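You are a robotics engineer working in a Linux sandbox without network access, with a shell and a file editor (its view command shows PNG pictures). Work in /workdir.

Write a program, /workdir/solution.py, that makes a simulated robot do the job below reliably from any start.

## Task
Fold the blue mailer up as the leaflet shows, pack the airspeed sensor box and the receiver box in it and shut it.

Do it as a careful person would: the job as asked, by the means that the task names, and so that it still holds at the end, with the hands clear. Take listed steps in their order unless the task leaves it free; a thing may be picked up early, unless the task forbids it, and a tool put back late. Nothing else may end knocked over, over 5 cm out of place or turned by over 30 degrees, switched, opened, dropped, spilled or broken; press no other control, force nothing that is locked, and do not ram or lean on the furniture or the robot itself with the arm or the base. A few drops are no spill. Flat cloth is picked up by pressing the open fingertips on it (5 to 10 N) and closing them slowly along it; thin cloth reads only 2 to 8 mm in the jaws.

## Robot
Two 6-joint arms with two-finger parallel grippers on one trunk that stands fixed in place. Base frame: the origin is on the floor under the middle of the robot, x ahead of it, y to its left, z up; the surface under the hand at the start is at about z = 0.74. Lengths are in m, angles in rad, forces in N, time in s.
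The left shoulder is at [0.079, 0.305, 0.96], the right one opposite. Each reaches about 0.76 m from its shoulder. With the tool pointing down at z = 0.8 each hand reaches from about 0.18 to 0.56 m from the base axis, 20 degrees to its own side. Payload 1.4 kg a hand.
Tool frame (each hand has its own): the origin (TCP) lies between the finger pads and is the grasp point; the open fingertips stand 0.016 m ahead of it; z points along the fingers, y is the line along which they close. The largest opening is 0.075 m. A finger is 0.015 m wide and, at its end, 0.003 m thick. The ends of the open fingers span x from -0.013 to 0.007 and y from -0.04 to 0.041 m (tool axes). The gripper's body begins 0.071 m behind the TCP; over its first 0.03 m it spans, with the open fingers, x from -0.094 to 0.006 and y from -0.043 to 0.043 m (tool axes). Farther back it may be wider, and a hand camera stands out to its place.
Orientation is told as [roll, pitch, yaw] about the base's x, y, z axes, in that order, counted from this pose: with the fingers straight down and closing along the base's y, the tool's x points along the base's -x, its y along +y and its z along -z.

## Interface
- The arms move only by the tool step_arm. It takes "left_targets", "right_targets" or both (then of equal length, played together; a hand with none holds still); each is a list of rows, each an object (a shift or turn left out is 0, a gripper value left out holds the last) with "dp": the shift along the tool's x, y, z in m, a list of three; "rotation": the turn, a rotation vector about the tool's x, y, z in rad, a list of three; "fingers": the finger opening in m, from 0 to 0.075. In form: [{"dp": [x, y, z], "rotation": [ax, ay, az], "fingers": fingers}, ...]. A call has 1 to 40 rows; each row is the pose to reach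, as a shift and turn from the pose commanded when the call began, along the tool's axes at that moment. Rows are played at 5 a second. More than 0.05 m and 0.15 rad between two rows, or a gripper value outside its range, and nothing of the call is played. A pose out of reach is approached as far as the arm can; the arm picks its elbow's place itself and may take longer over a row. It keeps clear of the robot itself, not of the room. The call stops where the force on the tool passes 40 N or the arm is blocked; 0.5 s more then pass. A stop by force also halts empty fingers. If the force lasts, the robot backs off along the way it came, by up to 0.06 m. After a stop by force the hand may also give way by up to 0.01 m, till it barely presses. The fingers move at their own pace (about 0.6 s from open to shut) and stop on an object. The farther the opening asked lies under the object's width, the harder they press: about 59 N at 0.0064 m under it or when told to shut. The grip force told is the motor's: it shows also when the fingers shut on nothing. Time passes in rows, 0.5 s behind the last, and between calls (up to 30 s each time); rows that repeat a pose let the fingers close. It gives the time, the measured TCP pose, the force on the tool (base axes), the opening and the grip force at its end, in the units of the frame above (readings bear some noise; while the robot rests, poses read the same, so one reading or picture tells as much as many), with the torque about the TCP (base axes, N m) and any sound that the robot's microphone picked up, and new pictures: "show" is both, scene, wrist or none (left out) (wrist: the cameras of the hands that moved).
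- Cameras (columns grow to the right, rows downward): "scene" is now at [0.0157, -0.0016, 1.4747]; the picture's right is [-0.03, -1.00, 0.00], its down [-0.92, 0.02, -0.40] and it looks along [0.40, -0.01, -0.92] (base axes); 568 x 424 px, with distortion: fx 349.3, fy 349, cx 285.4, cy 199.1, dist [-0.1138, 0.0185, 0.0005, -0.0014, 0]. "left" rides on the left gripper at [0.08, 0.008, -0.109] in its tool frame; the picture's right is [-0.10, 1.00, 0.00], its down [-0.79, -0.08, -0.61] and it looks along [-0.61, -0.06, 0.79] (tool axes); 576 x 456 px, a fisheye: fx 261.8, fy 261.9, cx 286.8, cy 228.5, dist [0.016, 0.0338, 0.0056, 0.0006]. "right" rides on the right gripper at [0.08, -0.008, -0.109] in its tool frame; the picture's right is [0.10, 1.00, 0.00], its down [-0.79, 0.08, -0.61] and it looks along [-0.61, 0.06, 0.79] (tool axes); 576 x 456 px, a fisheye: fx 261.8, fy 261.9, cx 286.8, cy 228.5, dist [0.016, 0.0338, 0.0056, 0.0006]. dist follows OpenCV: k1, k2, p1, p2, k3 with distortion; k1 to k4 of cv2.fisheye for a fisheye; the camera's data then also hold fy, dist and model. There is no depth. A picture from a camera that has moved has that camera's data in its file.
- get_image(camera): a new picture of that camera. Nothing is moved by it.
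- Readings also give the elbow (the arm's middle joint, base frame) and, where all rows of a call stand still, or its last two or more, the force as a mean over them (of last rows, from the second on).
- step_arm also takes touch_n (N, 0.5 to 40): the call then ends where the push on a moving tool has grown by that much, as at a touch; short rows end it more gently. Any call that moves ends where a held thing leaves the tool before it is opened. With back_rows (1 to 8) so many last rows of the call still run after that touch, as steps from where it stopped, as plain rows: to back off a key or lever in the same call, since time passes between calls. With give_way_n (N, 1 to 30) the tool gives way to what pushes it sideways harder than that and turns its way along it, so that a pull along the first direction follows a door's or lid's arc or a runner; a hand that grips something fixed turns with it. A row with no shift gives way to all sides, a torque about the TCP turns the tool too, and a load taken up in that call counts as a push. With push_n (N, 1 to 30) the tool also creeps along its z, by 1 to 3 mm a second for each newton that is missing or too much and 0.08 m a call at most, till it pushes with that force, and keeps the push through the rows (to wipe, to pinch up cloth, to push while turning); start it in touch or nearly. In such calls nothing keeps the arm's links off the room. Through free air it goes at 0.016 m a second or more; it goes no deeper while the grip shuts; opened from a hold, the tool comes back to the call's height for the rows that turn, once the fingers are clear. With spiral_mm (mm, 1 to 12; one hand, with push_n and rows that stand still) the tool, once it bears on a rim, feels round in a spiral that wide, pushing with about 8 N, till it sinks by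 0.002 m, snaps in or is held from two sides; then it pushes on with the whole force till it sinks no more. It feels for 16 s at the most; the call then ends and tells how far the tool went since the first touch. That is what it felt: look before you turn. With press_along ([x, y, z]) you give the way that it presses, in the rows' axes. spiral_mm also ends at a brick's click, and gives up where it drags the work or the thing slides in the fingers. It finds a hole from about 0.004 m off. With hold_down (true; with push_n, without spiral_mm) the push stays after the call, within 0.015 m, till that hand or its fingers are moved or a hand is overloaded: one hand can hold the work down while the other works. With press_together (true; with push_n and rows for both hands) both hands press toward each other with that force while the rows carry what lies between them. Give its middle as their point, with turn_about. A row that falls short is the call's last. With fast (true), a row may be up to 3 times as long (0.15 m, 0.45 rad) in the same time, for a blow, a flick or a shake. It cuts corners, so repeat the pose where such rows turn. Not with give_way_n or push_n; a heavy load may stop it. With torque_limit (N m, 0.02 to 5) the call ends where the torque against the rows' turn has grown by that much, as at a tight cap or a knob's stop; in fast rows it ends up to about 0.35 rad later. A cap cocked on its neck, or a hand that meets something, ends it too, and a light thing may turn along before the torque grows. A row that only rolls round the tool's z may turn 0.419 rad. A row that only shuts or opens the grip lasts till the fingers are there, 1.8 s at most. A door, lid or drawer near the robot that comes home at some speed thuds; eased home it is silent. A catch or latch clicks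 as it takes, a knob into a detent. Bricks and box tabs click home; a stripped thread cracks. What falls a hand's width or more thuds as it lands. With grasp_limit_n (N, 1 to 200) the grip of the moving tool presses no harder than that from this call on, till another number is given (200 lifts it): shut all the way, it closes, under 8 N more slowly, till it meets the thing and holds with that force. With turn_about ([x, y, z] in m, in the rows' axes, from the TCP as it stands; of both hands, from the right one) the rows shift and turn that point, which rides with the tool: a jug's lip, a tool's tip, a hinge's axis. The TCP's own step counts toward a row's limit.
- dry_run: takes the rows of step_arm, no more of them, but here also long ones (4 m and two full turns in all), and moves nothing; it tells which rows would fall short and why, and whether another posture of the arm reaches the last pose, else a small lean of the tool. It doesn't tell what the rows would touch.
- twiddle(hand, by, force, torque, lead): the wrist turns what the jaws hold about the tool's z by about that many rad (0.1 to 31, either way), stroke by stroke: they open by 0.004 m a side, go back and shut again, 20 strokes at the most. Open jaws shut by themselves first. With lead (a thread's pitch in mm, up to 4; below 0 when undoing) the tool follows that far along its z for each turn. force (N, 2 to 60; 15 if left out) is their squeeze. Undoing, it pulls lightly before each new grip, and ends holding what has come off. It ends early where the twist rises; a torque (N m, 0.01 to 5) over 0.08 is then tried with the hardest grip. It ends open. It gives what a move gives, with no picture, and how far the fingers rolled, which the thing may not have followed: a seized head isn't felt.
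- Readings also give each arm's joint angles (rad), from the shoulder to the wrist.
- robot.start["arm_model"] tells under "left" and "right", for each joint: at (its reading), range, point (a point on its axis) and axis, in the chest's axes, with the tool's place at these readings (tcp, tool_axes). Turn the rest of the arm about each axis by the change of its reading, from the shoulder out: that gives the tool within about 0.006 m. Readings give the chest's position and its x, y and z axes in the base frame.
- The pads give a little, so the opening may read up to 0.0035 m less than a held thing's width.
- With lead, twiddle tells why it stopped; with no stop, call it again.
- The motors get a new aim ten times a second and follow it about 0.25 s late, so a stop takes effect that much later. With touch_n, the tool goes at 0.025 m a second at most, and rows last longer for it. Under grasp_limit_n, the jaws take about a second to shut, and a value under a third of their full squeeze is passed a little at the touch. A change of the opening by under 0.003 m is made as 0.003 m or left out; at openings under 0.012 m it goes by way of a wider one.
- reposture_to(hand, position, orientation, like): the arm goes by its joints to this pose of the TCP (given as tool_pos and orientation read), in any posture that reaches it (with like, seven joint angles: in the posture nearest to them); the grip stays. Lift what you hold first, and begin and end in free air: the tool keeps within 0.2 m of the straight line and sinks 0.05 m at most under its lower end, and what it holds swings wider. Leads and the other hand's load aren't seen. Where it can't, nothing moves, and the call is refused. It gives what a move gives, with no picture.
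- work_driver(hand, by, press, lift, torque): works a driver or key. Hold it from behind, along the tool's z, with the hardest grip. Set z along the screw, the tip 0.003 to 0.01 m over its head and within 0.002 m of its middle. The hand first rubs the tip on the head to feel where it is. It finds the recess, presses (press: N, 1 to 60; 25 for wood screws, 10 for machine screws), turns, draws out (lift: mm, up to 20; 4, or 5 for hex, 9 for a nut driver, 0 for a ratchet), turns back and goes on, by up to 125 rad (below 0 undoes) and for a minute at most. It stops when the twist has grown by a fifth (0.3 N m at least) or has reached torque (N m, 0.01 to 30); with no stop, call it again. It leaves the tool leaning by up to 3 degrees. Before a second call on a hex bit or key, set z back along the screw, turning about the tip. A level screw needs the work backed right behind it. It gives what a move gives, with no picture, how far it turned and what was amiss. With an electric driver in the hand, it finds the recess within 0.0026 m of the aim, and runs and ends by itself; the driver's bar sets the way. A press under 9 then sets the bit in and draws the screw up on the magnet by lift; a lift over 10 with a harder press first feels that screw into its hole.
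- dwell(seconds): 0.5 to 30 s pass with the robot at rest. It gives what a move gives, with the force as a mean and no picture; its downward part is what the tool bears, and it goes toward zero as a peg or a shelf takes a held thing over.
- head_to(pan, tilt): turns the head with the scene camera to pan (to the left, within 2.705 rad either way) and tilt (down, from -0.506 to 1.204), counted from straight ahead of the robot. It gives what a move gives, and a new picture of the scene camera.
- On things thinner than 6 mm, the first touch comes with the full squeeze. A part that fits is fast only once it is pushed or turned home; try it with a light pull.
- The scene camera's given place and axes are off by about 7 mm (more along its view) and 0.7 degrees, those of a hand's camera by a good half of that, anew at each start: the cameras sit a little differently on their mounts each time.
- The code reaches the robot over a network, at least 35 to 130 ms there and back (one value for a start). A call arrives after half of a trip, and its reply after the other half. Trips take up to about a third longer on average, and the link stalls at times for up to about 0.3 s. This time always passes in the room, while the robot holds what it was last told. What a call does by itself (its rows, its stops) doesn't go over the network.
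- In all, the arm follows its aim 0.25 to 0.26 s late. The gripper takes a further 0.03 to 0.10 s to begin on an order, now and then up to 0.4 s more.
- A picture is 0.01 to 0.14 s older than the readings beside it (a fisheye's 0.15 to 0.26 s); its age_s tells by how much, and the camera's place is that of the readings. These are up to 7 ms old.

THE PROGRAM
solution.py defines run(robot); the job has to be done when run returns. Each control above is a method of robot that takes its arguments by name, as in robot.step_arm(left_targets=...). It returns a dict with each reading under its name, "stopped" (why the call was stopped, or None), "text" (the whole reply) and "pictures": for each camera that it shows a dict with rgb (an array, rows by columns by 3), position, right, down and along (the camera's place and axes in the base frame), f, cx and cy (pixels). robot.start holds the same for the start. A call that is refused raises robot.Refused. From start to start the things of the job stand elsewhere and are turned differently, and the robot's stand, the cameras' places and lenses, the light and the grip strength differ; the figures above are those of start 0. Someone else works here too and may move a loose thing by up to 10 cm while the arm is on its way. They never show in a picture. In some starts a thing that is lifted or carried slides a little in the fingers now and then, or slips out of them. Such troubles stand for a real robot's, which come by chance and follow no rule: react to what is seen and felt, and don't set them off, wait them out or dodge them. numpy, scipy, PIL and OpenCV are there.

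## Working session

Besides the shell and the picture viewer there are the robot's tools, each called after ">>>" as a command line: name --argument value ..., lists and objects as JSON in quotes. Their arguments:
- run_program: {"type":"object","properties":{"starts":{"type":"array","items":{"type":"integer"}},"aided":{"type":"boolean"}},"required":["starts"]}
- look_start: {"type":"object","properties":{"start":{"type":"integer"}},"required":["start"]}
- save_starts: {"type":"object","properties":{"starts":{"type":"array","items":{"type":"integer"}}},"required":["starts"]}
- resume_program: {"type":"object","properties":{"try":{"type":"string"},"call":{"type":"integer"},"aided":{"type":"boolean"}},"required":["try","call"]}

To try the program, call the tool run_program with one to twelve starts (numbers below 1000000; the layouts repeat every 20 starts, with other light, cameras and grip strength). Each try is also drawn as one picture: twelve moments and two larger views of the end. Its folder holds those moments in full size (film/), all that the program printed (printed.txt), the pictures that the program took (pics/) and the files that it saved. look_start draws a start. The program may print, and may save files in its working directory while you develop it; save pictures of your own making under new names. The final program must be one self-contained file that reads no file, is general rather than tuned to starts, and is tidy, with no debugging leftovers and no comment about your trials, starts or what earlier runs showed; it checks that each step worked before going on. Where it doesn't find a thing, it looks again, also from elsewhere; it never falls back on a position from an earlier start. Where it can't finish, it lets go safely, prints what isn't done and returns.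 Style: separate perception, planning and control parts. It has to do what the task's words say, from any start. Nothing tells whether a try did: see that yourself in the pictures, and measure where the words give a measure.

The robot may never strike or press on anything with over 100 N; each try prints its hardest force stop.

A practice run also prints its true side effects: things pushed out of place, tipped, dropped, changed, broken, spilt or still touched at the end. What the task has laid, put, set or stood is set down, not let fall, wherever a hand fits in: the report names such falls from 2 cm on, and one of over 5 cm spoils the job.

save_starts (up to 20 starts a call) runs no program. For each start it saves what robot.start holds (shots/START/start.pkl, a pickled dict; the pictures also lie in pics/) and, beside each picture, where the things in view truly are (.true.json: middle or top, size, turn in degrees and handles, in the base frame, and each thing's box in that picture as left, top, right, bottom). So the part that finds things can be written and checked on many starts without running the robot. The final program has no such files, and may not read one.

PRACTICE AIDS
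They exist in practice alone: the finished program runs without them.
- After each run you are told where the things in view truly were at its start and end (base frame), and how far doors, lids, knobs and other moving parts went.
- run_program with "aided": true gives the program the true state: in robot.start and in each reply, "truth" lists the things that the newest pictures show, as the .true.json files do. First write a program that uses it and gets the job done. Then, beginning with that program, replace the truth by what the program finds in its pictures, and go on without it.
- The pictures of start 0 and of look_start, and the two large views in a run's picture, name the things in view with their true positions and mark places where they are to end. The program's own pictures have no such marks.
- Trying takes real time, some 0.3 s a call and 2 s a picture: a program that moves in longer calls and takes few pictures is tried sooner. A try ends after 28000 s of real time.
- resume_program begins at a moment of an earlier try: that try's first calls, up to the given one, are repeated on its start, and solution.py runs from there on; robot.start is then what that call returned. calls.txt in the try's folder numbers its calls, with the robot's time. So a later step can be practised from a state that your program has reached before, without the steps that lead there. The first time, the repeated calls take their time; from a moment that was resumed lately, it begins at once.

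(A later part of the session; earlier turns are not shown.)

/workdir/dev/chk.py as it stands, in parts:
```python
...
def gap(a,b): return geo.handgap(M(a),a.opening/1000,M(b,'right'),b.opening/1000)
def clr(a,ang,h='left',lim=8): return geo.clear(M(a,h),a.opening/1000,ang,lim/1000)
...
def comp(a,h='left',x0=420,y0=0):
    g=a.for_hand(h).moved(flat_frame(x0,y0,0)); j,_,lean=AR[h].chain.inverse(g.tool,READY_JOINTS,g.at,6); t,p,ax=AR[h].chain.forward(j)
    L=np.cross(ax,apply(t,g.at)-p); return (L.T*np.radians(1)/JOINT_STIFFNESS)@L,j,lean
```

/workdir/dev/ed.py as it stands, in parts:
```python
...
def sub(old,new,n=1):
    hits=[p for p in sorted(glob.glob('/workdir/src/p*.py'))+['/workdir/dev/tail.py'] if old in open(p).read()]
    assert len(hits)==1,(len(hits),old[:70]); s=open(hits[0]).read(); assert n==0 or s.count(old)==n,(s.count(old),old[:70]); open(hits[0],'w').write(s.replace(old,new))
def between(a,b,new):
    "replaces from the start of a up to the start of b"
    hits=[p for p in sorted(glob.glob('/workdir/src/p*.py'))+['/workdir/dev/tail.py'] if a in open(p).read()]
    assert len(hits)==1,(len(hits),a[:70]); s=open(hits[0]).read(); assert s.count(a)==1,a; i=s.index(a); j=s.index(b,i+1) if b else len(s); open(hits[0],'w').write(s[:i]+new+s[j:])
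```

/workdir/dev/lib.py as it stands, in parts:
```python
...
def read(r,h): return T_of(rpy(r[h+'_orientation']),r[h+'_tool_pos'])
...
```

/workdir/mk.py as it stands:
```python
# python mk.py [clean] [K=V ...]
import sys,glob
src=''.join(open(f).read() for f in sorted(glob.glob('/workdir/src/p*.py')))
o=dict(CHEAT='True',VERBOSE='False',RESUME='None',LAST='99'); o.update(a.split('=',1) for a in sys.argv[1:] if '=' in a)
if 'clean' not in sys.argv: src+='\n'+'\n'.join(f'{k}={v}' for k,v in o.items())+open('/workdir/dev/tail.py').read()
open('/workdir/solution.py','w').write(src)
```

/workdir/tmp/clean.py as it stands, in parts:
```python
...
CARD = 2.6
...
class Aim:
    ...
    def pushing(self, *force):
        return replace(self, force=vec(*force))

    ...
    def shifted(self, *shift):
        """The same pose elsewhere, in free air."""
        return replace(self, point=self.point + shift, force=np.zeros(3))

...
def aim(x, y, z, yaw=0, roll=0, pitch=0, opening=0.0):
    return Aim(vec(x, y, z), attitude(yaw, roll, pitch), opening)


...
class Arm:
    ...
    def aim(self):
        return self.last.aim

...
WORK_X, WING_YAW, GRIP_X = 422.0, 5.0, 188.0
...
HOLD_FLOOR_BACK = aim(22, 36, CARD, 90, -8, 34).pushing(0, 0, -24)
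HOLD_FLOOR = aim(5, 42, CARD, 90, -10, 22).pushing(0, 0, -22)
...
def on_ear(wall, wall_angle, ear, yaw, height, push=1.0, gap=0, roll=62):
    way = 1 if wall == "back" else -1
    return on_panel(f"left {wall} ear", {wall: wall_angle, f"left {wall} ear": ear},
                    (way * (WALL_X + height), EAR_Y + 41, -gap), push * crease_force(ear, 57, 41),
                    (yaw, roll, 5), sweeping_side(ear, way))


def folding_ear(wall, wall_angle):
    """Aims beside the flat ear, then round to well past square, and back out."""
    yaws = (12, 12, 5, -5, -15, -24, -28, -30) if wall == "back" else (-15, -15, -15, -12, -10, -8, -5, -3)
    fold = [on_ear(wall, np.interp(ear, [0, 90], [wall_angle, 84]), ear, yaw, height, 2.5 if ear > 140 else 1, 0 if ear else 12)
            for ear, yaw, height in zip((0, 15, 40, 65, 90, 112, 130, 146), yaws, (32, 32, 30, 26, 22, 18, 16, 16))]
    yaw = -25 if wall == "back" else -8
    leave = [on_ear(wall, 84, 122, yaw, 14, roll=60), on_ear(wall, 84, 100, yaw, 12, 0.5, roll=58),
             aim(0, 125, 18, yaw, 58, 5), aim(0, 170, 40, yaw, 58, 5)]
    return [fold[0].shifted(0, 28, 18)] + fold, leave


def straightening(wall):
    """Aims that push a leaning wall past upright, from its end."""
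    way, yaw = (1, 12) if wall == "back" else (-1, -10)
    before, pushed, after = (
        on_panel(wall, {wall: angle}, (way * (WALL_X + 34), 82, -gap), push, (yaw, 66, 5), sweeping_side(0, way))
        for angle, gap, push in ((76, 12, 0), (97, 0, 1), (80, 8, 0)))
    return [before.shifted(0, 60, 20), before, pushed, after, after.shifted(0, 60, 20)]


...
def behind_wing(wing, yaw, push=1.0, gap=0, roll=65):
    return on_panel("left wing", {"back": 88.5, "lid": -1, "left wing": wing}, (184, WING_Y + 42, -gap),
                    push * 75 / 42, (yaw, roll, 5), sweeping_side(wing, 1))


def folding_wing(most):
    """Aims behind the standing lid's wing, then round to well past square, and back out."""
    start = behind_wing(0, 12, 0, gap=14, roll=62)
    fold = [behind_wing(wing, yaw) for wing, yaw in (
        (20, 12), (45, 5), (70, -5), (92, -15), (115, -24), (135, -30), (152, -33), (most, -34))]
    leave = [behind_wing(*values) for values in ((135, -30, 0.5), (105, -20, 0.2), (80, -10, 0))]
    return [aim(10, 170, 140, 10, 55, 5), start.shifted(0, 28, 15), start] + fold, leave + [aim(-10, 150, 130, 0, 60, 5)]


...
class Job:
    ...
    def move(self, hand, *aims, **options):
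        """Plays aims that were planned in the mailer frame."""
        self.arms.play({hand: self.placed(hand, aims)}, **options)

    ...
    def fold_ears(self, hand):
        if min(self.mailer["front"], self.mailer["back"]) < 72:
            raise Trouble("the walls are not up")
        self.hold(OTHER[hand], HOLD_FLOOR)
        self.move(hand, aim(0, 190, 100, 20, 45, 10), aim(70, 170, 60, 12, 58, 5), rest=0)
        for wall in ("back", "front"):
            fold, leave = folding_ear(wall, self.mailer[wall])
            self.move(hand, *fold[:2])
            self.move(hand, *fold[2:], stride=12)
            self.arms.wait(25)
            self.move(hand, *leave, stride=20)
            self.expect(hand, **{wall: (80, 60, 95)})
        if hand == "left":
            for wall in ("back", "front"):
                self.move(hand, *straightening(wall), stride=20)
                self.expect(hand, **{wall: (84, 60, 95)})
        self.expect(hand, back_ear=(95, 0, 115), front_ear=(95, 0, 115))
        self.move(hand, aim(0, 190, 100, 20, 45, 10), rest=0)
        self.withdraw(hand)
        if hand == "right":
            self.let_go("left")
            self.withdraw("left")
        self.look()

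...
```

```bash
cd /workdir; cat dev/tail.py; cat dev/tr.py dev/show.py dev/real.py dev/chk.py dev/ed.py; cat tmp/e1.py | head -30; cat dev/mock3.py
```

```text
# ---------------- dev tail ----------------
import pickle,time,traceback,glob
np.set_printoptions(precision=1,suppress=True,linewidth=200)
NAMES={'front wall':'front','back wall':'back','lid':'lid','tuck flap':'tuck'}
for w_ in HANDS:
    for k_,v_ in (('outer wall','outer'),('wall top','top'),('inner wall','inner'),('back ear','back ear'),('front ear','front ear'),('lid wing','wing')): NAMES[w_+' '+k_]=w_+' '+v_
def ab(n): return {'front':'F','back':'B','lid':'L','tuck':'T'}.get(n) or n[0]+{'outer':'O','top':'P','inner':'I','back ear':'BE','front ear':'FE','wing':'W'}[n.split(' ',1)[1]]
def true_mailer(T):
    m=T.get('blue mailer'); P={NAMES[k[12:]]:t for k,t in T.items() if k[12:] in NAMES and k.startswith('blue mailer') and 'now' in t}; a={k:t['now'] for k,t in P.items()}
    if not m: return None,a
    A=[(0,0)];B=[m['centre'][:2]]
    for n,p in {'front':(-56.4,0),'back':(56.4,0),'left outer':(0,93.2),'right outer':(0,-93.2)}.items():
        if n in P and 'pivot' in P[n]: A.append(p); B.append(P[n]['pivot'][:2])
    A=np.array(A,float);B=1000*np.array(B); yaw=(m['yaw']+180)%180-90
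    if len(A)>2:
        u=A-A.mean(0); b=B-B.mean(0); yaw=np.clip(np.degrees(np.arctan2((u[:,0]*b[:,1]-u[:,1]*b[:,0]).sum(),(u*b).sum())),yaw-.5,yaw+.5)
    place=np.r_[B.mean(0)-turn(yaw*Z)[:2,:2]@A.mean(0),yaw]
    for n,s,kids in (('back',1,('lid','left back ear','right back ear')),('front',-1,('left front ear','right front ear'))):
        v=[apply(inv(flat_frame(*place)),1000*np.array(P[k]['pivot'])-740*Z) for k in kids if k in P and 'pivot' in P[k]]
        if n not in a and v and not m['tilt']: a[n]=float(np.degrees(np.arctan2(v[0][2]-1.3,s*v[0][0]-56.4)).round())
    return place,a
class Spy:
    def __init__(s,robot): s.robot=robot; s.start=robot.start; s.Refused=robot.Refused; s.n=0; s.truth={}; s.trace=[]; s.time=0
    def __getattr__(s,name):
        def f(**kw):
            s.n+=1; r=getattr(s.robot,name)(**kw); s.truth.update({t['name']:t for t in r.get('truth',[])}); s.time=r.get('time',s.time)
            odd=[l[:110] for l in r['text'].split('\n') if 'reach' in l or 'heard' in l or 'stop' in l.lower()]
            if odd: print('  !!',s.n,odd)
            s.last=r; return r
        return f
def fmt(a,keys=None): return ' '.join(f'{ab(k)}={v:.0f}' for k,v in a.items() if (k in keys if keys is not None else abs(v)>=1))
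DEV=dict(G=np.eye(4),looks=[],states={},step='',known={},trace=[])
def shot(v): return dict(hand=v.arm.hand,pic={**v.picture,'rgb':cv2.imencode('.png',v.picture['rgb'])[1]},arms={a.hand:(a.reading,a.joints,a.opening) for a,_,_ in v.stance})
_views=Job.views
def views(s,hands=HANDS):
    spy=s.arms.robot; spy.truth={}; V=_views(s,hands)
    DEV['looks'].append(dict(step=DEV['step'],n=spy.n,shots=[shot(v) for v in V],truth=dict(spy.truth),prior=s.mailer and (s.mailer.place,dict(s.mailer.angles)),doubts=dict(s.doubts),items=[i.place for i in s.items],known=dict(DEV['known'])))
    return V
Job.views=views
def gauged(place):
    M=DEV['G']@flat_frame(*place); return vec(M[0,3],M[1,3],turn_vector(M[:3,:3])[2])
_look=Job.look
def look(s,*a,**k):
    doubts=dict(s.doubts); before=s.mailer.place; t0=time.process_time(); d=_look(s,*a,**k); spy=s.arms.robot; place,ang=true_mailer(spy.truth); DEV['known'].update(ang)
    DEV['looks'][-1]['result']=(s.mailer.place,dict(s.mailer.angles)); note=''
    if place is not None:
        e=s.mailer.place-gauged(place); bad={k:s.mailer[k]-v for k,v in ang.items() if abs(s.mailer[k]-v)>5}
        if norm(e*[1,1,2])>4.5: note+=f' PLACE-ERR{e}'
        if bad: note+=' ERR '+fmt(bad)
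        if CHEAT:
            s.mailer=Mailer(gauged(place) if norm(e*[1,1,2])>4.5 else s.mailer.place,{**s.mailer.angles,**ang}); d=norm((s.mailer.place-before)*[1,1,2])
    if doubts or note or VERBOSE: print(f'  look {spy.n}',s.mailer.place,fmt(ang if CHEAT else s.mailer.angles,doubts),note)
    return d
Job.look=look
_play=Arms.play
def play(s,paths,**k):
    _play(s,paths,**k); spy=s.robot; place,ang=true_mailer({t['name']:t for t in spy.last.get('truth',[])}); DEV['known'].update(ang)
    DEV['trace'].append(dict(step=DEV['step'],n=spy.n,time=spy.time,place=None if place is None else gauged(place),ang=ang,tilt=spy.truth.get('blue mailer',{}).get('tilt'),
        hands={h:(s[h].aim.point,s[h].miss,s[h].aim.force,s[h].opening,spy.last.get(h+'_ft_force'),s[h].aim.force-np.linalg.solve(s[h].softness,s[h].miss),s[h].tool) for h in paths},items={n:spy.truth[n] for n in ('airspeed sensor box','receiver box') if n in spy.truth}))
Arms.play=play
def run(robot):
    spy=Spy(robot); first=0
    if RESUME:
        old=pickle.load(open(glob.glob(f'/workdir/runs/{RESUME[0]}*')[0]+'/dev.pkl','rb')); spy.start=old['start']; job=Job(spy); spy.n=RESUME[1]
        DEV.update(G=old['G'],states={k:v for k,v in old['states'].items() if k<=spy.n}); first,state=DEV['states'][spy.n]; thaw(job,state)
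    else: job=Job(spy)
    DEV['start']={k:v for k,v in spy.start.items() if k!='pictures'}
    try:
        for i in range(first,min(len(job.steps()),LAST)):
            step,*args=job.steps()[i]; DEV['states'][spy.n]=(i,freeze(job)); DEV['step']=step.__name__+''.join(' '+getattr(a,'colour',a) for a in args)
            print(f'{i} {DEV["step"]} @{spy.n} t{spy.time:.0f}'); step(*args)
            if i==0:
                place,_=true_mailer(spy.truth)
                if place is not None: DEV['G']=job.mailer.pose@inv(flat_frame(*place))
                print('  ',job.mailer.place,job.flat_place,[i.place for i in job.items])
        DEV['states'][spy.n]=(i+1,freeze(job))
    except Exception as e: print('FAILED',spy.n,repr(e),'' if isinstance(e,Trouble) else traceback.format_exc()[-900:])
    finally:
        DEV['cal']={h:(job.arms[h].errors,job.arms[h].mount) for h in HANDS}; pickle.dump(DEV,open('dev.pkl','wb'))
def plain(o):
    if isinstance(o,(Aim,Row,Mailer,Item)): return ('@',type(o).__name__,{k:plain(v) for k,v in vars(o).items()})
    if isinstance(o,list): return [plain(v) for v in o]
    if isinstance(o,dict): return {k:plain(v) for k,v in o.items()}
    return copy(o)
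def rich(o):
    if isinstance(o,tuple) and len(o)==3 and isinstance(o[0],str) and o[0]=='@': return globals()[o[1]](**{k:rich(v) for k,v in o[2].items()})
    if isinstance(o,list): return [rich(v) for v in o]
    if isinstance(o,dict): return {k:rich(v) for k,v in o.items()}
    return o
def freeze(job): return plain({k:v for k,v in vars(job).items() if k!='arms'}),{h:plain({k:v for k,v in vars(job.arms[h]).items() if 'chain' not in k}) for h in HANDS},job.arms.clicks
def thaw(job,state):
    vars(job).update(rich(state[0])); job.arms.clicks=state[2]
    for h in HANDS: vars(job.arms[h]).update(rich(state[1][h])); job.arms[h].calibrate(job.arms[h].errors)
# python dev/tr.py 078_start0 [from] [to]
import pickle,sys,numpy as np,glob
np.set_printoptions(precision=0,suppress=True,linewidth=220,formatter={'float':lambda x:f'{x:.0f}'})
D=pickle.load(open(glob.glob(f'/workdir/runs/{sys.argv[1]}')[0]+'/dev.pkl','rb')); a=int(sys.argv[2]) if len(sys.argv)>2 else 0; b=int(sys.argv[3]) if len(sys.argv)>3 else 9999
def ab(n): return {'front':'F','back':'B','lid':'L','tuck':'T'}.get(n) or n[0]+{'outer':'O','top':'P','inner':'I','back ear':'BE','front ear':'FE','wing':'W'}[n.split(' ',1)[1]]
K={};P=None;st=''
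for t in D['trace']:
    ch={k:v for k,v in t['ang'].items() if abs(v-K.get(k,0))>=1}; K.update(ch); mv=t['place'] is not None and (P is None or np.abs(t['place']-P).max()>.8)
    if mv: P=t['place']
    if a<=t['n']<=b:
        if t['step']!=st: st=t['step']; print('--',st)
        print(t['n'],f"t{t['time']:.0f}",' '.join(f"{h[0]}{v[0]} m{v[1]}"+(f" f{v[2]}" if np.abs(v[2]).max()>.5 else '')+(f" F{v[5]}" if len(v)>5 and np.abs(v[5]-v[2]).max()>1.5 else '')+f" w{v[3]:.0f}" for h,v in t['hands'].items()),'|',f'({P[0]:.0f} {P[1]:.0f} {P[2]:.1f})' if mv else '',f"tilt{t['tilt']:.0f}" if t['tilt'] else '',' '.join(f'{ab(k)}={v:.0f}' for k,v in ch.items()))
# python dev/show.py run n1,n2 [truth|result|none] [scale] [cols]
exec(open('/workdir/dev/real.py').read())
D,A=load(sys.argv[1]); ns=list(map(int,sys.argv[2].split(','))); mode=(sys.argv+['truth'])[3]; sc=float((sys.argv+['1','1'])[4]) if len(sys.argv)>4 else 1; ims=[]
for L in D['looks']:
    if L['n'] in ns:
        m=truth_of(D,L)[0] if mode=='truth' else Mailer(*L.get('result',L['prior']))
        for v in views_of(A,L): im=wire(v,m,sc,mode!='none'); cv2.putText(im,f"{L['n']} {v.arm.hand}",(5,20),0,.6,(0,255,255)); ims.append(im)
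sheet(ims,int(sys.argv[5]) if len(sys.argv)>5 else min(3,len(ims)))
import glob,pickle,time,sys,os
for f in sorted(glob.glob('/workdir/src/p*.py')): exec(compile(open(f).read(),f,'exec'))
np.set_printoptions(precision=2,suppress=True,linewidth=200)
class Still:
    def __init__(s,st): s.start=st
def tru(r,n):
    for t in r.get('truth',[]):
        if t['name']==n: return t
def overlay(view,mailer,reach=3,extra=()):
    im=cv2.resize((255*(view.picture['rgb'][...,::-1]/255.)**0.75).astype(np.uint8),None,fx=2,fy=2,interpolation=cv2.INTER_CUBIC)
    im[cv2.resize(view.usable,None,fx=2,fy=2)<0.5,2]+=50
    p=view.expected_edges(mailer,PANELS)[0]; o=view.find_edges(mailer,reach)[0]
    for (u,v),d in zip(view.project(p),o): cv2.circle(im,(int(2*u+.5),int(2*v+.5)),2,(0,255,0) if abs(d)<1.5 else (0,0,255),-1)
    for P in extra: cv2.polylines(im,[cv2.convexHull(np.int32(2*view.project(P)))],True,(255,0,255))
    return im
def survey(s,run='077'):
    st,L=pickle.load(open(f'/workdir/runs/{run}_start{s}/log.pkl','rb')); A=Arms(Still(st)); V=[]
    for r,_ in L:
        [A[h].note(r) for h in HANDS]; V+=[View(A,h,r['pictures'][h]) for h in HANDS]
    return st,A,V
CHEAT=False;VERBOSE=False;RESUME=None;LAST=99
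exec(open('/workdir/dev/tail.py').read().split('class Spy')[0])
def load(run):
    D=pickle.load(open(f'/workdir/runs/{run}/dev.pkl','rb')); A=Arms(Still(D['start']))
    for h in HANDS: A[h].calibrate(D['cal'][h][0]); A[h].mount=D['cal'][h][1]
    return D,A
def views_of(A,L):
    V=[]
    for s in L['shots']:
        for h,(r,j,o) in s['arms'].items(): A[h].reading,A[h].joints,A[h].opening=r,j,o
        V.append(View(A,s['hand'],{**s['pic'],'rgb':cv2.imdecode(s['pic']['rgb'],1)}))
    return V
def truth_of(D,L):
    p,a=true_mailer(L['truth'])
    if p is None: return None,a
    M=D['G']@flat_frame(*p); return Mailer(vec(M[0,3],M[1,3],turn_vector(M[:3,:3])[2]),{**L['known'],**a}),a
def wire(view,mailer,scale=1,edges=True):
    im=cv2.resize((255*(view.picture['rgb'][...,::-1]/255.)**0.7).astype(np.uint8),None,fx=scale,fy=scale,interpolation=cv2.INTER_CUBIC)
    im[cv2.resize(view.usable,im.shape[1::-1])<0.5,2]+=40
    if edges:
        p=view.expected_edges(mailer,PANELS)[0]; o=view.find_edges(mailer,3)[0]
        for (u,v),d in zip(view.project(p),o): cv2.circle(im,(int(scale*u+.5),int(scale*v+.5)),1,(0,255,0) if abs(d)<1.5 else (0,0,255),-1)
    return im
def sheet(ims,cols=3,name='tmp/a.png'):
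    ims=ims+[ims[0]*0]*(-len(ims)%cols); cv2.imwrite('/workdir/'+name,np.vstack([np.hstack(ims[i:i+cols]) for i in range(0,len(ims),cols)]))
import sys; sys.path.insert(0,'/workdir/dev')
import geo,numpy as np
exec(open('/workdir/dev/real.py').read())
def M(a,h='left'): T=a.for_hand(h).tool.copy(); T[:3,3]/=1000; return T
def gap(a,b): return geo.handgap(M(a),a.opening/1000,M(b,'right'),b.opening/1000)
def clr(a,ang,h='left',lim=8): return geo.clear(M(a,h),a.opening/1000,ang,lim/1000)
ST=pickle.load(open('/workdir/shots/9/start.pkl','rb')); AR=Arms(Still(ST))
def comp(a,h='left',x0=420,y0=0):
    g=a.for_hand(h).moved(flat_frame(x0,y0,0)); j,_,lean=AR[h].chain.inverse(g.tool,READY_JOINTS,g.at,6); t,p,ax=AR[h].chain.forward(j)
    L=np.cross(ax,apply(t,g.at)-p); return (L.T*np.radians(1)/JOINT_STIFFNESS)@L,j,lean
import glob
def sub(old,new,n=1):
    hits=[p for p in sorted(glob.glob('/workdir/src/p*.py'))+['/workdir/dev/tail.py'] if old in open(p).read()]
    assert len(hits)==1,(len(hits),old[:70]); s=open(hits[0]).read(); assert n==0 or s.count(old)==n,(s.count(old),old[:70]); open(hits[0],'w').write(s.replace(old,new))
def between(a,b,new):
    "replaces from the start of a up to the start of b"
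    hits=[p for p in sorted(glob.glob('/workdir/src/p*.py'))+['/workdir/dev/tail.py'] if a in open(p).read()]
    assert len(hits)==1,(len(hits),a[:70]); s=open(hits[0]).read(); assert s.count(a)==1,a; i=s.index(a); j=s.index(b,i+1) if b else len(s); open(hits[0],'w').write(s[:i]+new+s[j:])
exec(open('/workdir/dev/ed.py').read())
sub("norm(swing) / 6.3,","norm(swing) / max(0.21 * stride, 2),")
sub('''    def reaches(self, goal, lean=3):''','''    @property
    def softness(self):
        """By how many mm the aimed point gives way to each N."""
        tool, points, axes = self.chain.forward(self.joints)
        levers = np.cross(axes, apply(tool, self.aim.at) - points)
        return levers.T * np.radians(1 / JOINT_STIFFNESS) @ levers + 0.8 * np.eye(3)

    def reaches(self, goal, lean=3):''')
between("    def track(self","    def send(self",'''    def track(self, hand, aims, limit, mask=np.eye(3), **options):
        """Goes from aim to aim, adding up to `limit` to their force as the hand is found to lag."""
        arm, extra = self[hand], np.zeros(3)
        for goal, part in zip(aims, np.broadcast_to(mask, (len(aims), 3, 3))):
            self.play({hand: [replace(goal, force=goal.force + part @ extra)]}, rest=0, **options)
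            extra = part @ extra - 0.7 * np.linalg.pinv(part @ arm.softness @ part, 1e-3) @ arm.miss
            extra *= limit / max(norm(extra), limit)

''')
sub("WORK_X, WING_YAW, GRIP_X = 410.0","WORK_X, WING_YAW, GRIP_X = 422.0")
sub("min(lane.max() - 300, max(lane.min() + 260, 0))","min(lane.max() - 320, max(lane.min() + 290, 0))")
sub("aim(18, 55, CARD, 90, -10, 35).pushing(0, 0, -22)","aim(22, 36, CARD, 90, -8, 34).pushing(0, 0, -24)")
sub("(-WALL_X - WALL_HEIGHT, 40, 0), force, (90, -22, 30)","(-WALL_X - WALL_HEIGHT, 27, 0), force, (90, -22, 34)")
between("def on_front_wall","def sweeping_side",'''def on_front_wall(front, push=1.0, pitch=46):
    return on_panel("front", {"front": front}, (-WALL_X - 52, 26, -2), push * crease_force(front, 180, 52),
                    (90, -22, pitch), (3, 0, FINGER_END))


''')
sub("EAR_Y + 43, -gap), push * crease_force(ear, 57, 43)","EAR_Y + 41, -gap), push * crease_force(ear, 57, 41)")
# python dev/mock3.py y0 [x0]: plays all steps after the survey on ideal arms; reports reach, chest and hand gaps
import sys; sys.path.insert(0,'/workdir/dev')
import geo,numpy as np
exec(open('/workdir/dev/real.py').read())
def M(T): T=T.copy(); T[:3,3]=T[:3,3]/1000+[0,0,.74]; return T
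st=pickle.load(open('/workdir/shots/9/start.pkl','rb'))
class R:
    start=st; Refused=RuntimeError
def mock(y0,x0=None,steps=None):
    job=Job(R()); A=job.arms; W={}
    def play(paths,stride=30,rest=1,holding=False,**k):
        plans={h:A[h].plan(a,stride) for h,a in paths.items()}; n=max(map(len,plans.values())); W['t']=W.get('t',0)+.2*(n+rest)+.6
        for i in range(n-1,-1,-2):
            rows=[plans[h][min(i,len(plans[h])-1)] if h in plans else A[h].last for h in HANDS]; T=[A[h].chain.forward(r.joints)[0] for h,r in zip(HANDS,rows)]
            for h,r,t in zip(HANDS,rows,T):
                if h in plans:
                    W['lean']=max(W.get('lean',(0,)),(round(norm(turn_vector(t[:3,:3].T@r.aim.attitude))),h[0]))
                    if t[0,3]<330: W['chest']=min(W.get('chest',(99,)),(geo.chest(M(t),r.aim.opening/1000),h[0]))
            if norm(T[0][:3,3]-T[1][:3,3])<220: W['gap']=min(W.get('gap',(99,)),geo.handgap(M(T[0]),rows[0].aim.opening/1000,M(T[1]),rows[1].aim.opening/1000))
        for h,p in plans.items():
            A[h].last=p[-1]; A[h].joints=p[-1].joints; A[h].opening=max(p[-1].aim.opening,W.get('w',2.2))
    A.play=play; A.wait=lambda s:W.update(t=W['t']+s)
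    def look(*a,**k): job.doubts={}; return 0
    job.look=look; job.views=lambda *a:None; globals()['find_item']=lambda v,i,**k:i.place
    job.flat_place=vec(268,y0,5); job.work_place=vec(x0 or WORK_X,y0,0); job.mailer=Mailer(job.flat_place); job.withdraw(*HANDS)
    job.items[0].place=vec(545,y0+215,0); job.items[1].place=vec(510,y0-200,90); total=0
    for i,(f,*a) in enumerate(job.steps()):
        if i<2: continue
        W.clear(); e=''
        if f.__name__=='pack': W['w']=a[0].size[1]
        try: f(*a)
        except Trouble as t: e=str(t)
        total+=W.pop('t',0); W.pop('w',0)
        o={k:v for k,v in W.items() if (k=='lean' and v[0]>2) or (k=='chest' and v[0]<10) or (k=='gap' and v[0]<15)}
        if o or e: print(y0,i,f.__name__,a if f.__name__!='pack' else '',o,e)
    print('time',round(total))
for y in sys.argv[1].split(','): mock(float(y),float(sys.argv[2]) if len(sys.argv)>2 else None)
```

View /workdir/start0/pics/000_scene.png

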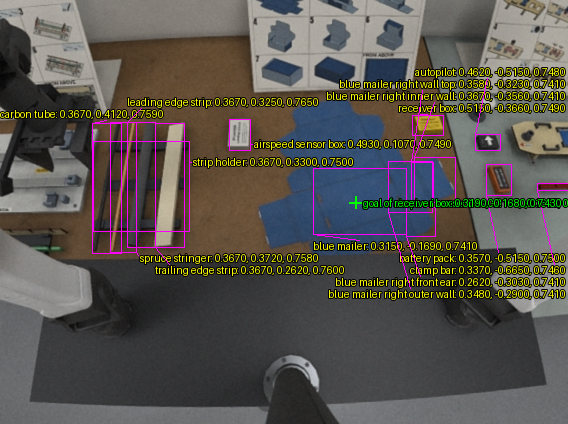

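```bash
cd /workdir; cat > tmp/e2.py <<'EOF'
exec(open('/workdir/dev/ed.py').read())
sub("WORK_X, WING_YAW, GRIP_X = 422.0","WORK_X, WING_YAW, GRIP_X = 412.0")
sub("aim(22, 36, CARD, 90, -8, 34).pushing(0, 0, -24)","aim(18, 36, CARD, 90, -10, 34).pushing(0, 0, -24)")
between("def folding_ear","def straightening",'''def folding_ear(wall, wall_angle):
    """Aims beside the flat ear, then round to well past square, and back out.

    The finger pushes low and rises as it goes, so that the wall does not tip and ground the ear.
    """
    yaws = (-3, -3, -5, -8, -15, -24, -28, -30) if wall == "back" else (-5, -5, -5, -5, -5, -5, -5, -3)
    fold = [on_ear(wall, wall_angle, ear, yaw, height, 2.5 if ear > 140 else 1, 0 if ear else 20, roll)
            for ear, yaw, height, roll in zip((0, 15, 40, 65, 90, 112, 130, 146), yaws,
                                              (11, 11, 13, 15, 17, 18, 18, 18), (48, 50, 55, 60, 62, 62, 62, 62))]
    yaw = -25 if wall == "back" else -8
    leave = [on_ear(wall, 84, 122, yaw, 14, roll=60), on_ear(wall, 84, 100, yaw, 12, 0.5, roll=58),
             aim(0, 125, 18, yaw, 58, 5), aim(0, 175, 30, -5, 50, 5)]
    return [fold[0].shifted(0, 40, 12), fold[0].shifted(0, 20, 2)] + fold, leave


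''')
sub('''self.move(hand, aim(0, 190, 100, 20, 45, 10), aim(70, 170, 60, 12, 58, 5), rest=0)''','''self.move(hand, aim(0, 190, 100, 20, 40, 10), rest=0)''')
sub('''            self.move(hand, *fold[:2])
            self.move(hand, *fold[2:], stride=12)
''','''            self.move(hand, *fold[:3], rest=2)
            self.move(hand, *fold[3:6], stride=12, rest=0)
            self.move(hand, *fold[6:], stride=12)
''')
sub('''(1, 12) if wall == "back" else (-1, -10)''','''(1, 4) if wall == "back" else (-1, -8)''')
sub('''behind_wing(0, 12, 0, gap=14, roll=62)''','''behind_wing(0, 0, 0, gap=16, roll=55)''')
sub('''(20, 12), (45, 5), (70, -5)''','''(20, 0), (45, -2), (70, -7)''')
EOF
python tmp/e2.py; python dev/mock3.py -100,70; cat > tmp/c1.py <<'EOF'
exec(open('/workdir/dev/chk.py').read())
for wall,k in (('back','lBE'),('front','lFE')):
    fold,leave=folding_ear(wall,84)
    for a,e in zip(fold,(0,0,0,15,40,65,90,112,130,146)):
        print(wall,e,a.point.round(),clr(a,{'F':84,'B':84,k:e,**({'lBE':95} if wall=='front' else {})}),[np.round(comp(a,'left',412,y)[1:][0]) for y in (-90,60)], gap(a,HOLD_FLOOR))
for wall in ('back','front'):
    for a in straightening(wall): print(wall,a.point.round(),clr(a,{'F':80,'B':80,'lBE':95,'lFE':95}),[np.round(comp(a,'left',412,y)[1:][0]) for y in (-90,60)])
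print(clr(HOLD_FLOOR_BACK,{'F':34,'B':86},lim=30))
EOF
python tmp/c1.py
```

```text
-100.0 13 fold_wing ['left'] {'gap': (12, 'fin+', 'body')} 
-100.0 14 fold_wing ['right'] {'gap': (12, 'body', 'tip+')} 
-100.0 17 fold_tuck [] {'lean': (7, 'r')} 
time 706
70.0 5 fold_back_wall [] {'lean': (7, 'l')} 
70.0 13 fold_wing ['left'] {'gap': (12, 'fin+', 'body')} 
70.0 14 fold_wing ['right'] {'gap': (12, 'body', 'tip+')} 
70.0 17 fold_tuck [] {'lean': (7, 'l')} 
time 706
back 0 [ 79. 171.  22.]  [array([10., 55., 87., 18., 45., 24.]), array([-9., 59., 77., 43., 42., -3.])] (138, 'fin-', 'body')
back 0 [ 79. 151.  12.]  [array([12., 57., 86., 14., 46., 27.]), array([-6., 59., 80., 37., 42.,  1.])] (131, 'fin-', 'body')
back 0 [ 79. 131.  10.]  [array([15., 58., 85., 12., 47., 30.]), array([-4., 58., 82., 33., 42.,  4.])] (117, 'root-', 'body')
back 15 [ 48. 130.  13.] fin-/lBE:-1 fin+/lBE:0 [array([15., 53., 97.,  4., 46., 32.]), array([-4., 53., 93., 28., 40.,  4.])] (116, 'fin-', 'body')
back 40 [ 33. 122.  17.] fin-/lBE:2 fin+/lBE:3 [array([ 16.,  51., 106., -10.,  43.,  38.]), array([ -5.,  51., 101.,  19.,  35.,   7.])] (114, 'fin-', 'body')
back 65 [ 22. 109.  20.] fin-/lBE:4 fin+/lBE:5 [array([ 17.,  51., 114., -26.,  42.,  48.]), array([ -5.,  49., 110.,   5.,  31.,  15.])] (104, 'fin-', 'body')
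back 90 [17. 91. 22.] fin-/lBE:8 [array([ 21.,  50., 121., -43.,  49.,  60.]), array([ -3.,  46., 123., -20.,  33.,  32.])] (91, 'root-', 'body')
back 112 [20. 76. 23.]  [array([ 26.,  50., 126., -53.,  60.,  69.]), array([  1.,  45., 133., -42.,  41.,  49.])] (78, 'root-', 'body')
back 130 [26. 65. 23.]  [array([ 28.,  51., 126., -55.,  65.,  73.]), array([  4.,  46., 135., -50.,  46.,  56.])] (61, 'cam', 'body')
back 146 [34. 57. 22.] fin+/lBE:8 fin-/lBE:8 [array([ 29.,  51., 124., -55.,  68.,  75.]), array([  6.,  47., 135., -53.,  48.,  59.])] (50, 'cam', 'body')
front 0 [-79. 171.  22.]  [array([ 16.,  32., 139., -18.,  49.,  34.]), array([-14.,  34., 130.,  18.,  42.,  -8.])] (126, 'tip-', 'body')
front 0 [-79. 151.  12.]  [array([ 20.,  35., 138., -23.,  50.,  38.]), array([-10.,  35., 132.,  10.,  42.,  -2.])] (119, 'fin-', 'body')
front 0 [-79. 131.  10.] fin-/lFE:5 fin+/lFE:7 [array([ 23.,  37., 137., -26.,  52.,  42.]), array([ -6.,  35., 135.,   4.,  42.,   4.])] (106, 'fin-', 'body')
front 15 [-48. 130.  13.] fin-/lFE:-1 fin+/lFE:1 [array([ 21.,  40., 130., -22.,  49.,  40.]), array([ -6.,  38., 127.,   8.,  40.,   4.])] (108, 'fin-', 'body')
front 40 [-33. 122.  17.] fin-/lFE:2 fin+/lFE:4 [array([ 19.,  43., 127., -26.,  45.,  42.]), array([ -6.,  42., 123.,   8.,  35.,   5.])] (106, 'fin-', 'body')
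front 65 [-22. 109.  20.] fin-/lFE:7 fin+/lFE:8 [array([ 20.,  47., 124., -32.,  42.,  47.]), array([ -5.,  45., 120.,   5.,  30.,   9.])] (100, 'fin-', 'body')
front 90 [-17.  91.  22.]  [array([ 21.,  49., 121., -35.,  41.,  50.]), array([ -3.,  46., 120.,  -0.,  29.,  14.])] (93, 'fin-', 'body')
front 112 [-20.  76.  23.] fin+/lFE:7 fin-/lFE:7 [array([ 23.,  50., 120., -36.,  43.,  52.]), array([ -0.,  46., 121.,  -5.,  30.,  19.])] (83, 'root-', 'body')
front 130 [-26.  65.  23.] fin+/lFE:5 fin-/lFE:5 body/lW:7 [array([ 25.,  50., 120., -38.,  44.,  54.]), array([  2.,  45., 123., -10.,  30.,  22.])] (77, 'root-', 'body')
front 146 [-34.  57.  22.] fin-/lFE:4 fin+/lFE:4 root-/lW:7 [array([ 26.,  50., 120., -37.,  44.,  54.]), array([  3.,  45., 124., -10.,  30.,  21.])] (72, 'root-', 'body')
back [ 78. 142.  51.]  [array([10., 61., 81., 15., 26., 24.]), array([ -8.,  71.,  59.,  66.,  25., -19.])]
back [78. 82. 31.] body/lW:6 [array([17., 65., 79.,  1., 30., 37.]), array([-1., 67., 71., 41., 24., -1.])]
back [54. 82. 35.] fin-/B:3 fin-/lBE:3 fin+/lBE:4 fin+/B:4 body/lW:5 [array([17., 60., 89., -5., 30., 38.]), array([-1., 62., 81., 36., 24., -1.])]
back [71. 82. 33.] fin-/B:5 fin-/lBE:5 fin+/lBE:5 fin+/B:5 body/lW:6 [array([17., 64., 82., -1., 30., 37.]), array([-1., 65., 74., 40., 24., -1.])]
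back [ 71. 142.  53.]  [array([10., 59., 83., 13., 26., 24.]), array([ -8.,  69.,  62.,  64.,  25., -19.])]
front [-78. 142.  51.]  [array([ 16.,  39., 145., -53.,  37.,  52.]), array([-15.,  37., 132.,  14.,  24.,  -6.])]
front [-78.  82.  31.] fin-/F:8 fin-/lFE:8 fin+/lFE:8 fin+/F:8 [array([ 27.,  47., 140., -63.,  46.,  62.]), array([ -2.,  40., 142., -25.,  26.,  23.])]
front [-54.  82.  35.] fin-/lFE:1 fin-/F:1 fin+/lFE:3 fin+/F:3 [array([ 25.,  47., 135., -56.,  44.,  61.]), array([ -2.,  41., 136., -21.,  26.,  24.])]
front [-71.  82.  33.] fin-/lFE:5 fin-/F:5 fin+/lFE:5 fin+/F:6 [array([ 27.,  47., 139., -61.,  46.,  62.]), array([ -2.,  40., 140., -24.,  26.,  23.])]
front [-71. 142.  53.]  [array([ 16.,  39., 144., -51.,  37.,  52.]), array([-15.,  37., 131.,  14.,  24.,  -5.])]
fin-/base:7 fin+/base:7 body/lW:9 body/L:10 body/B:11
```

```bash
cd /workdir; python mk.py
```

```text
(no output)
```

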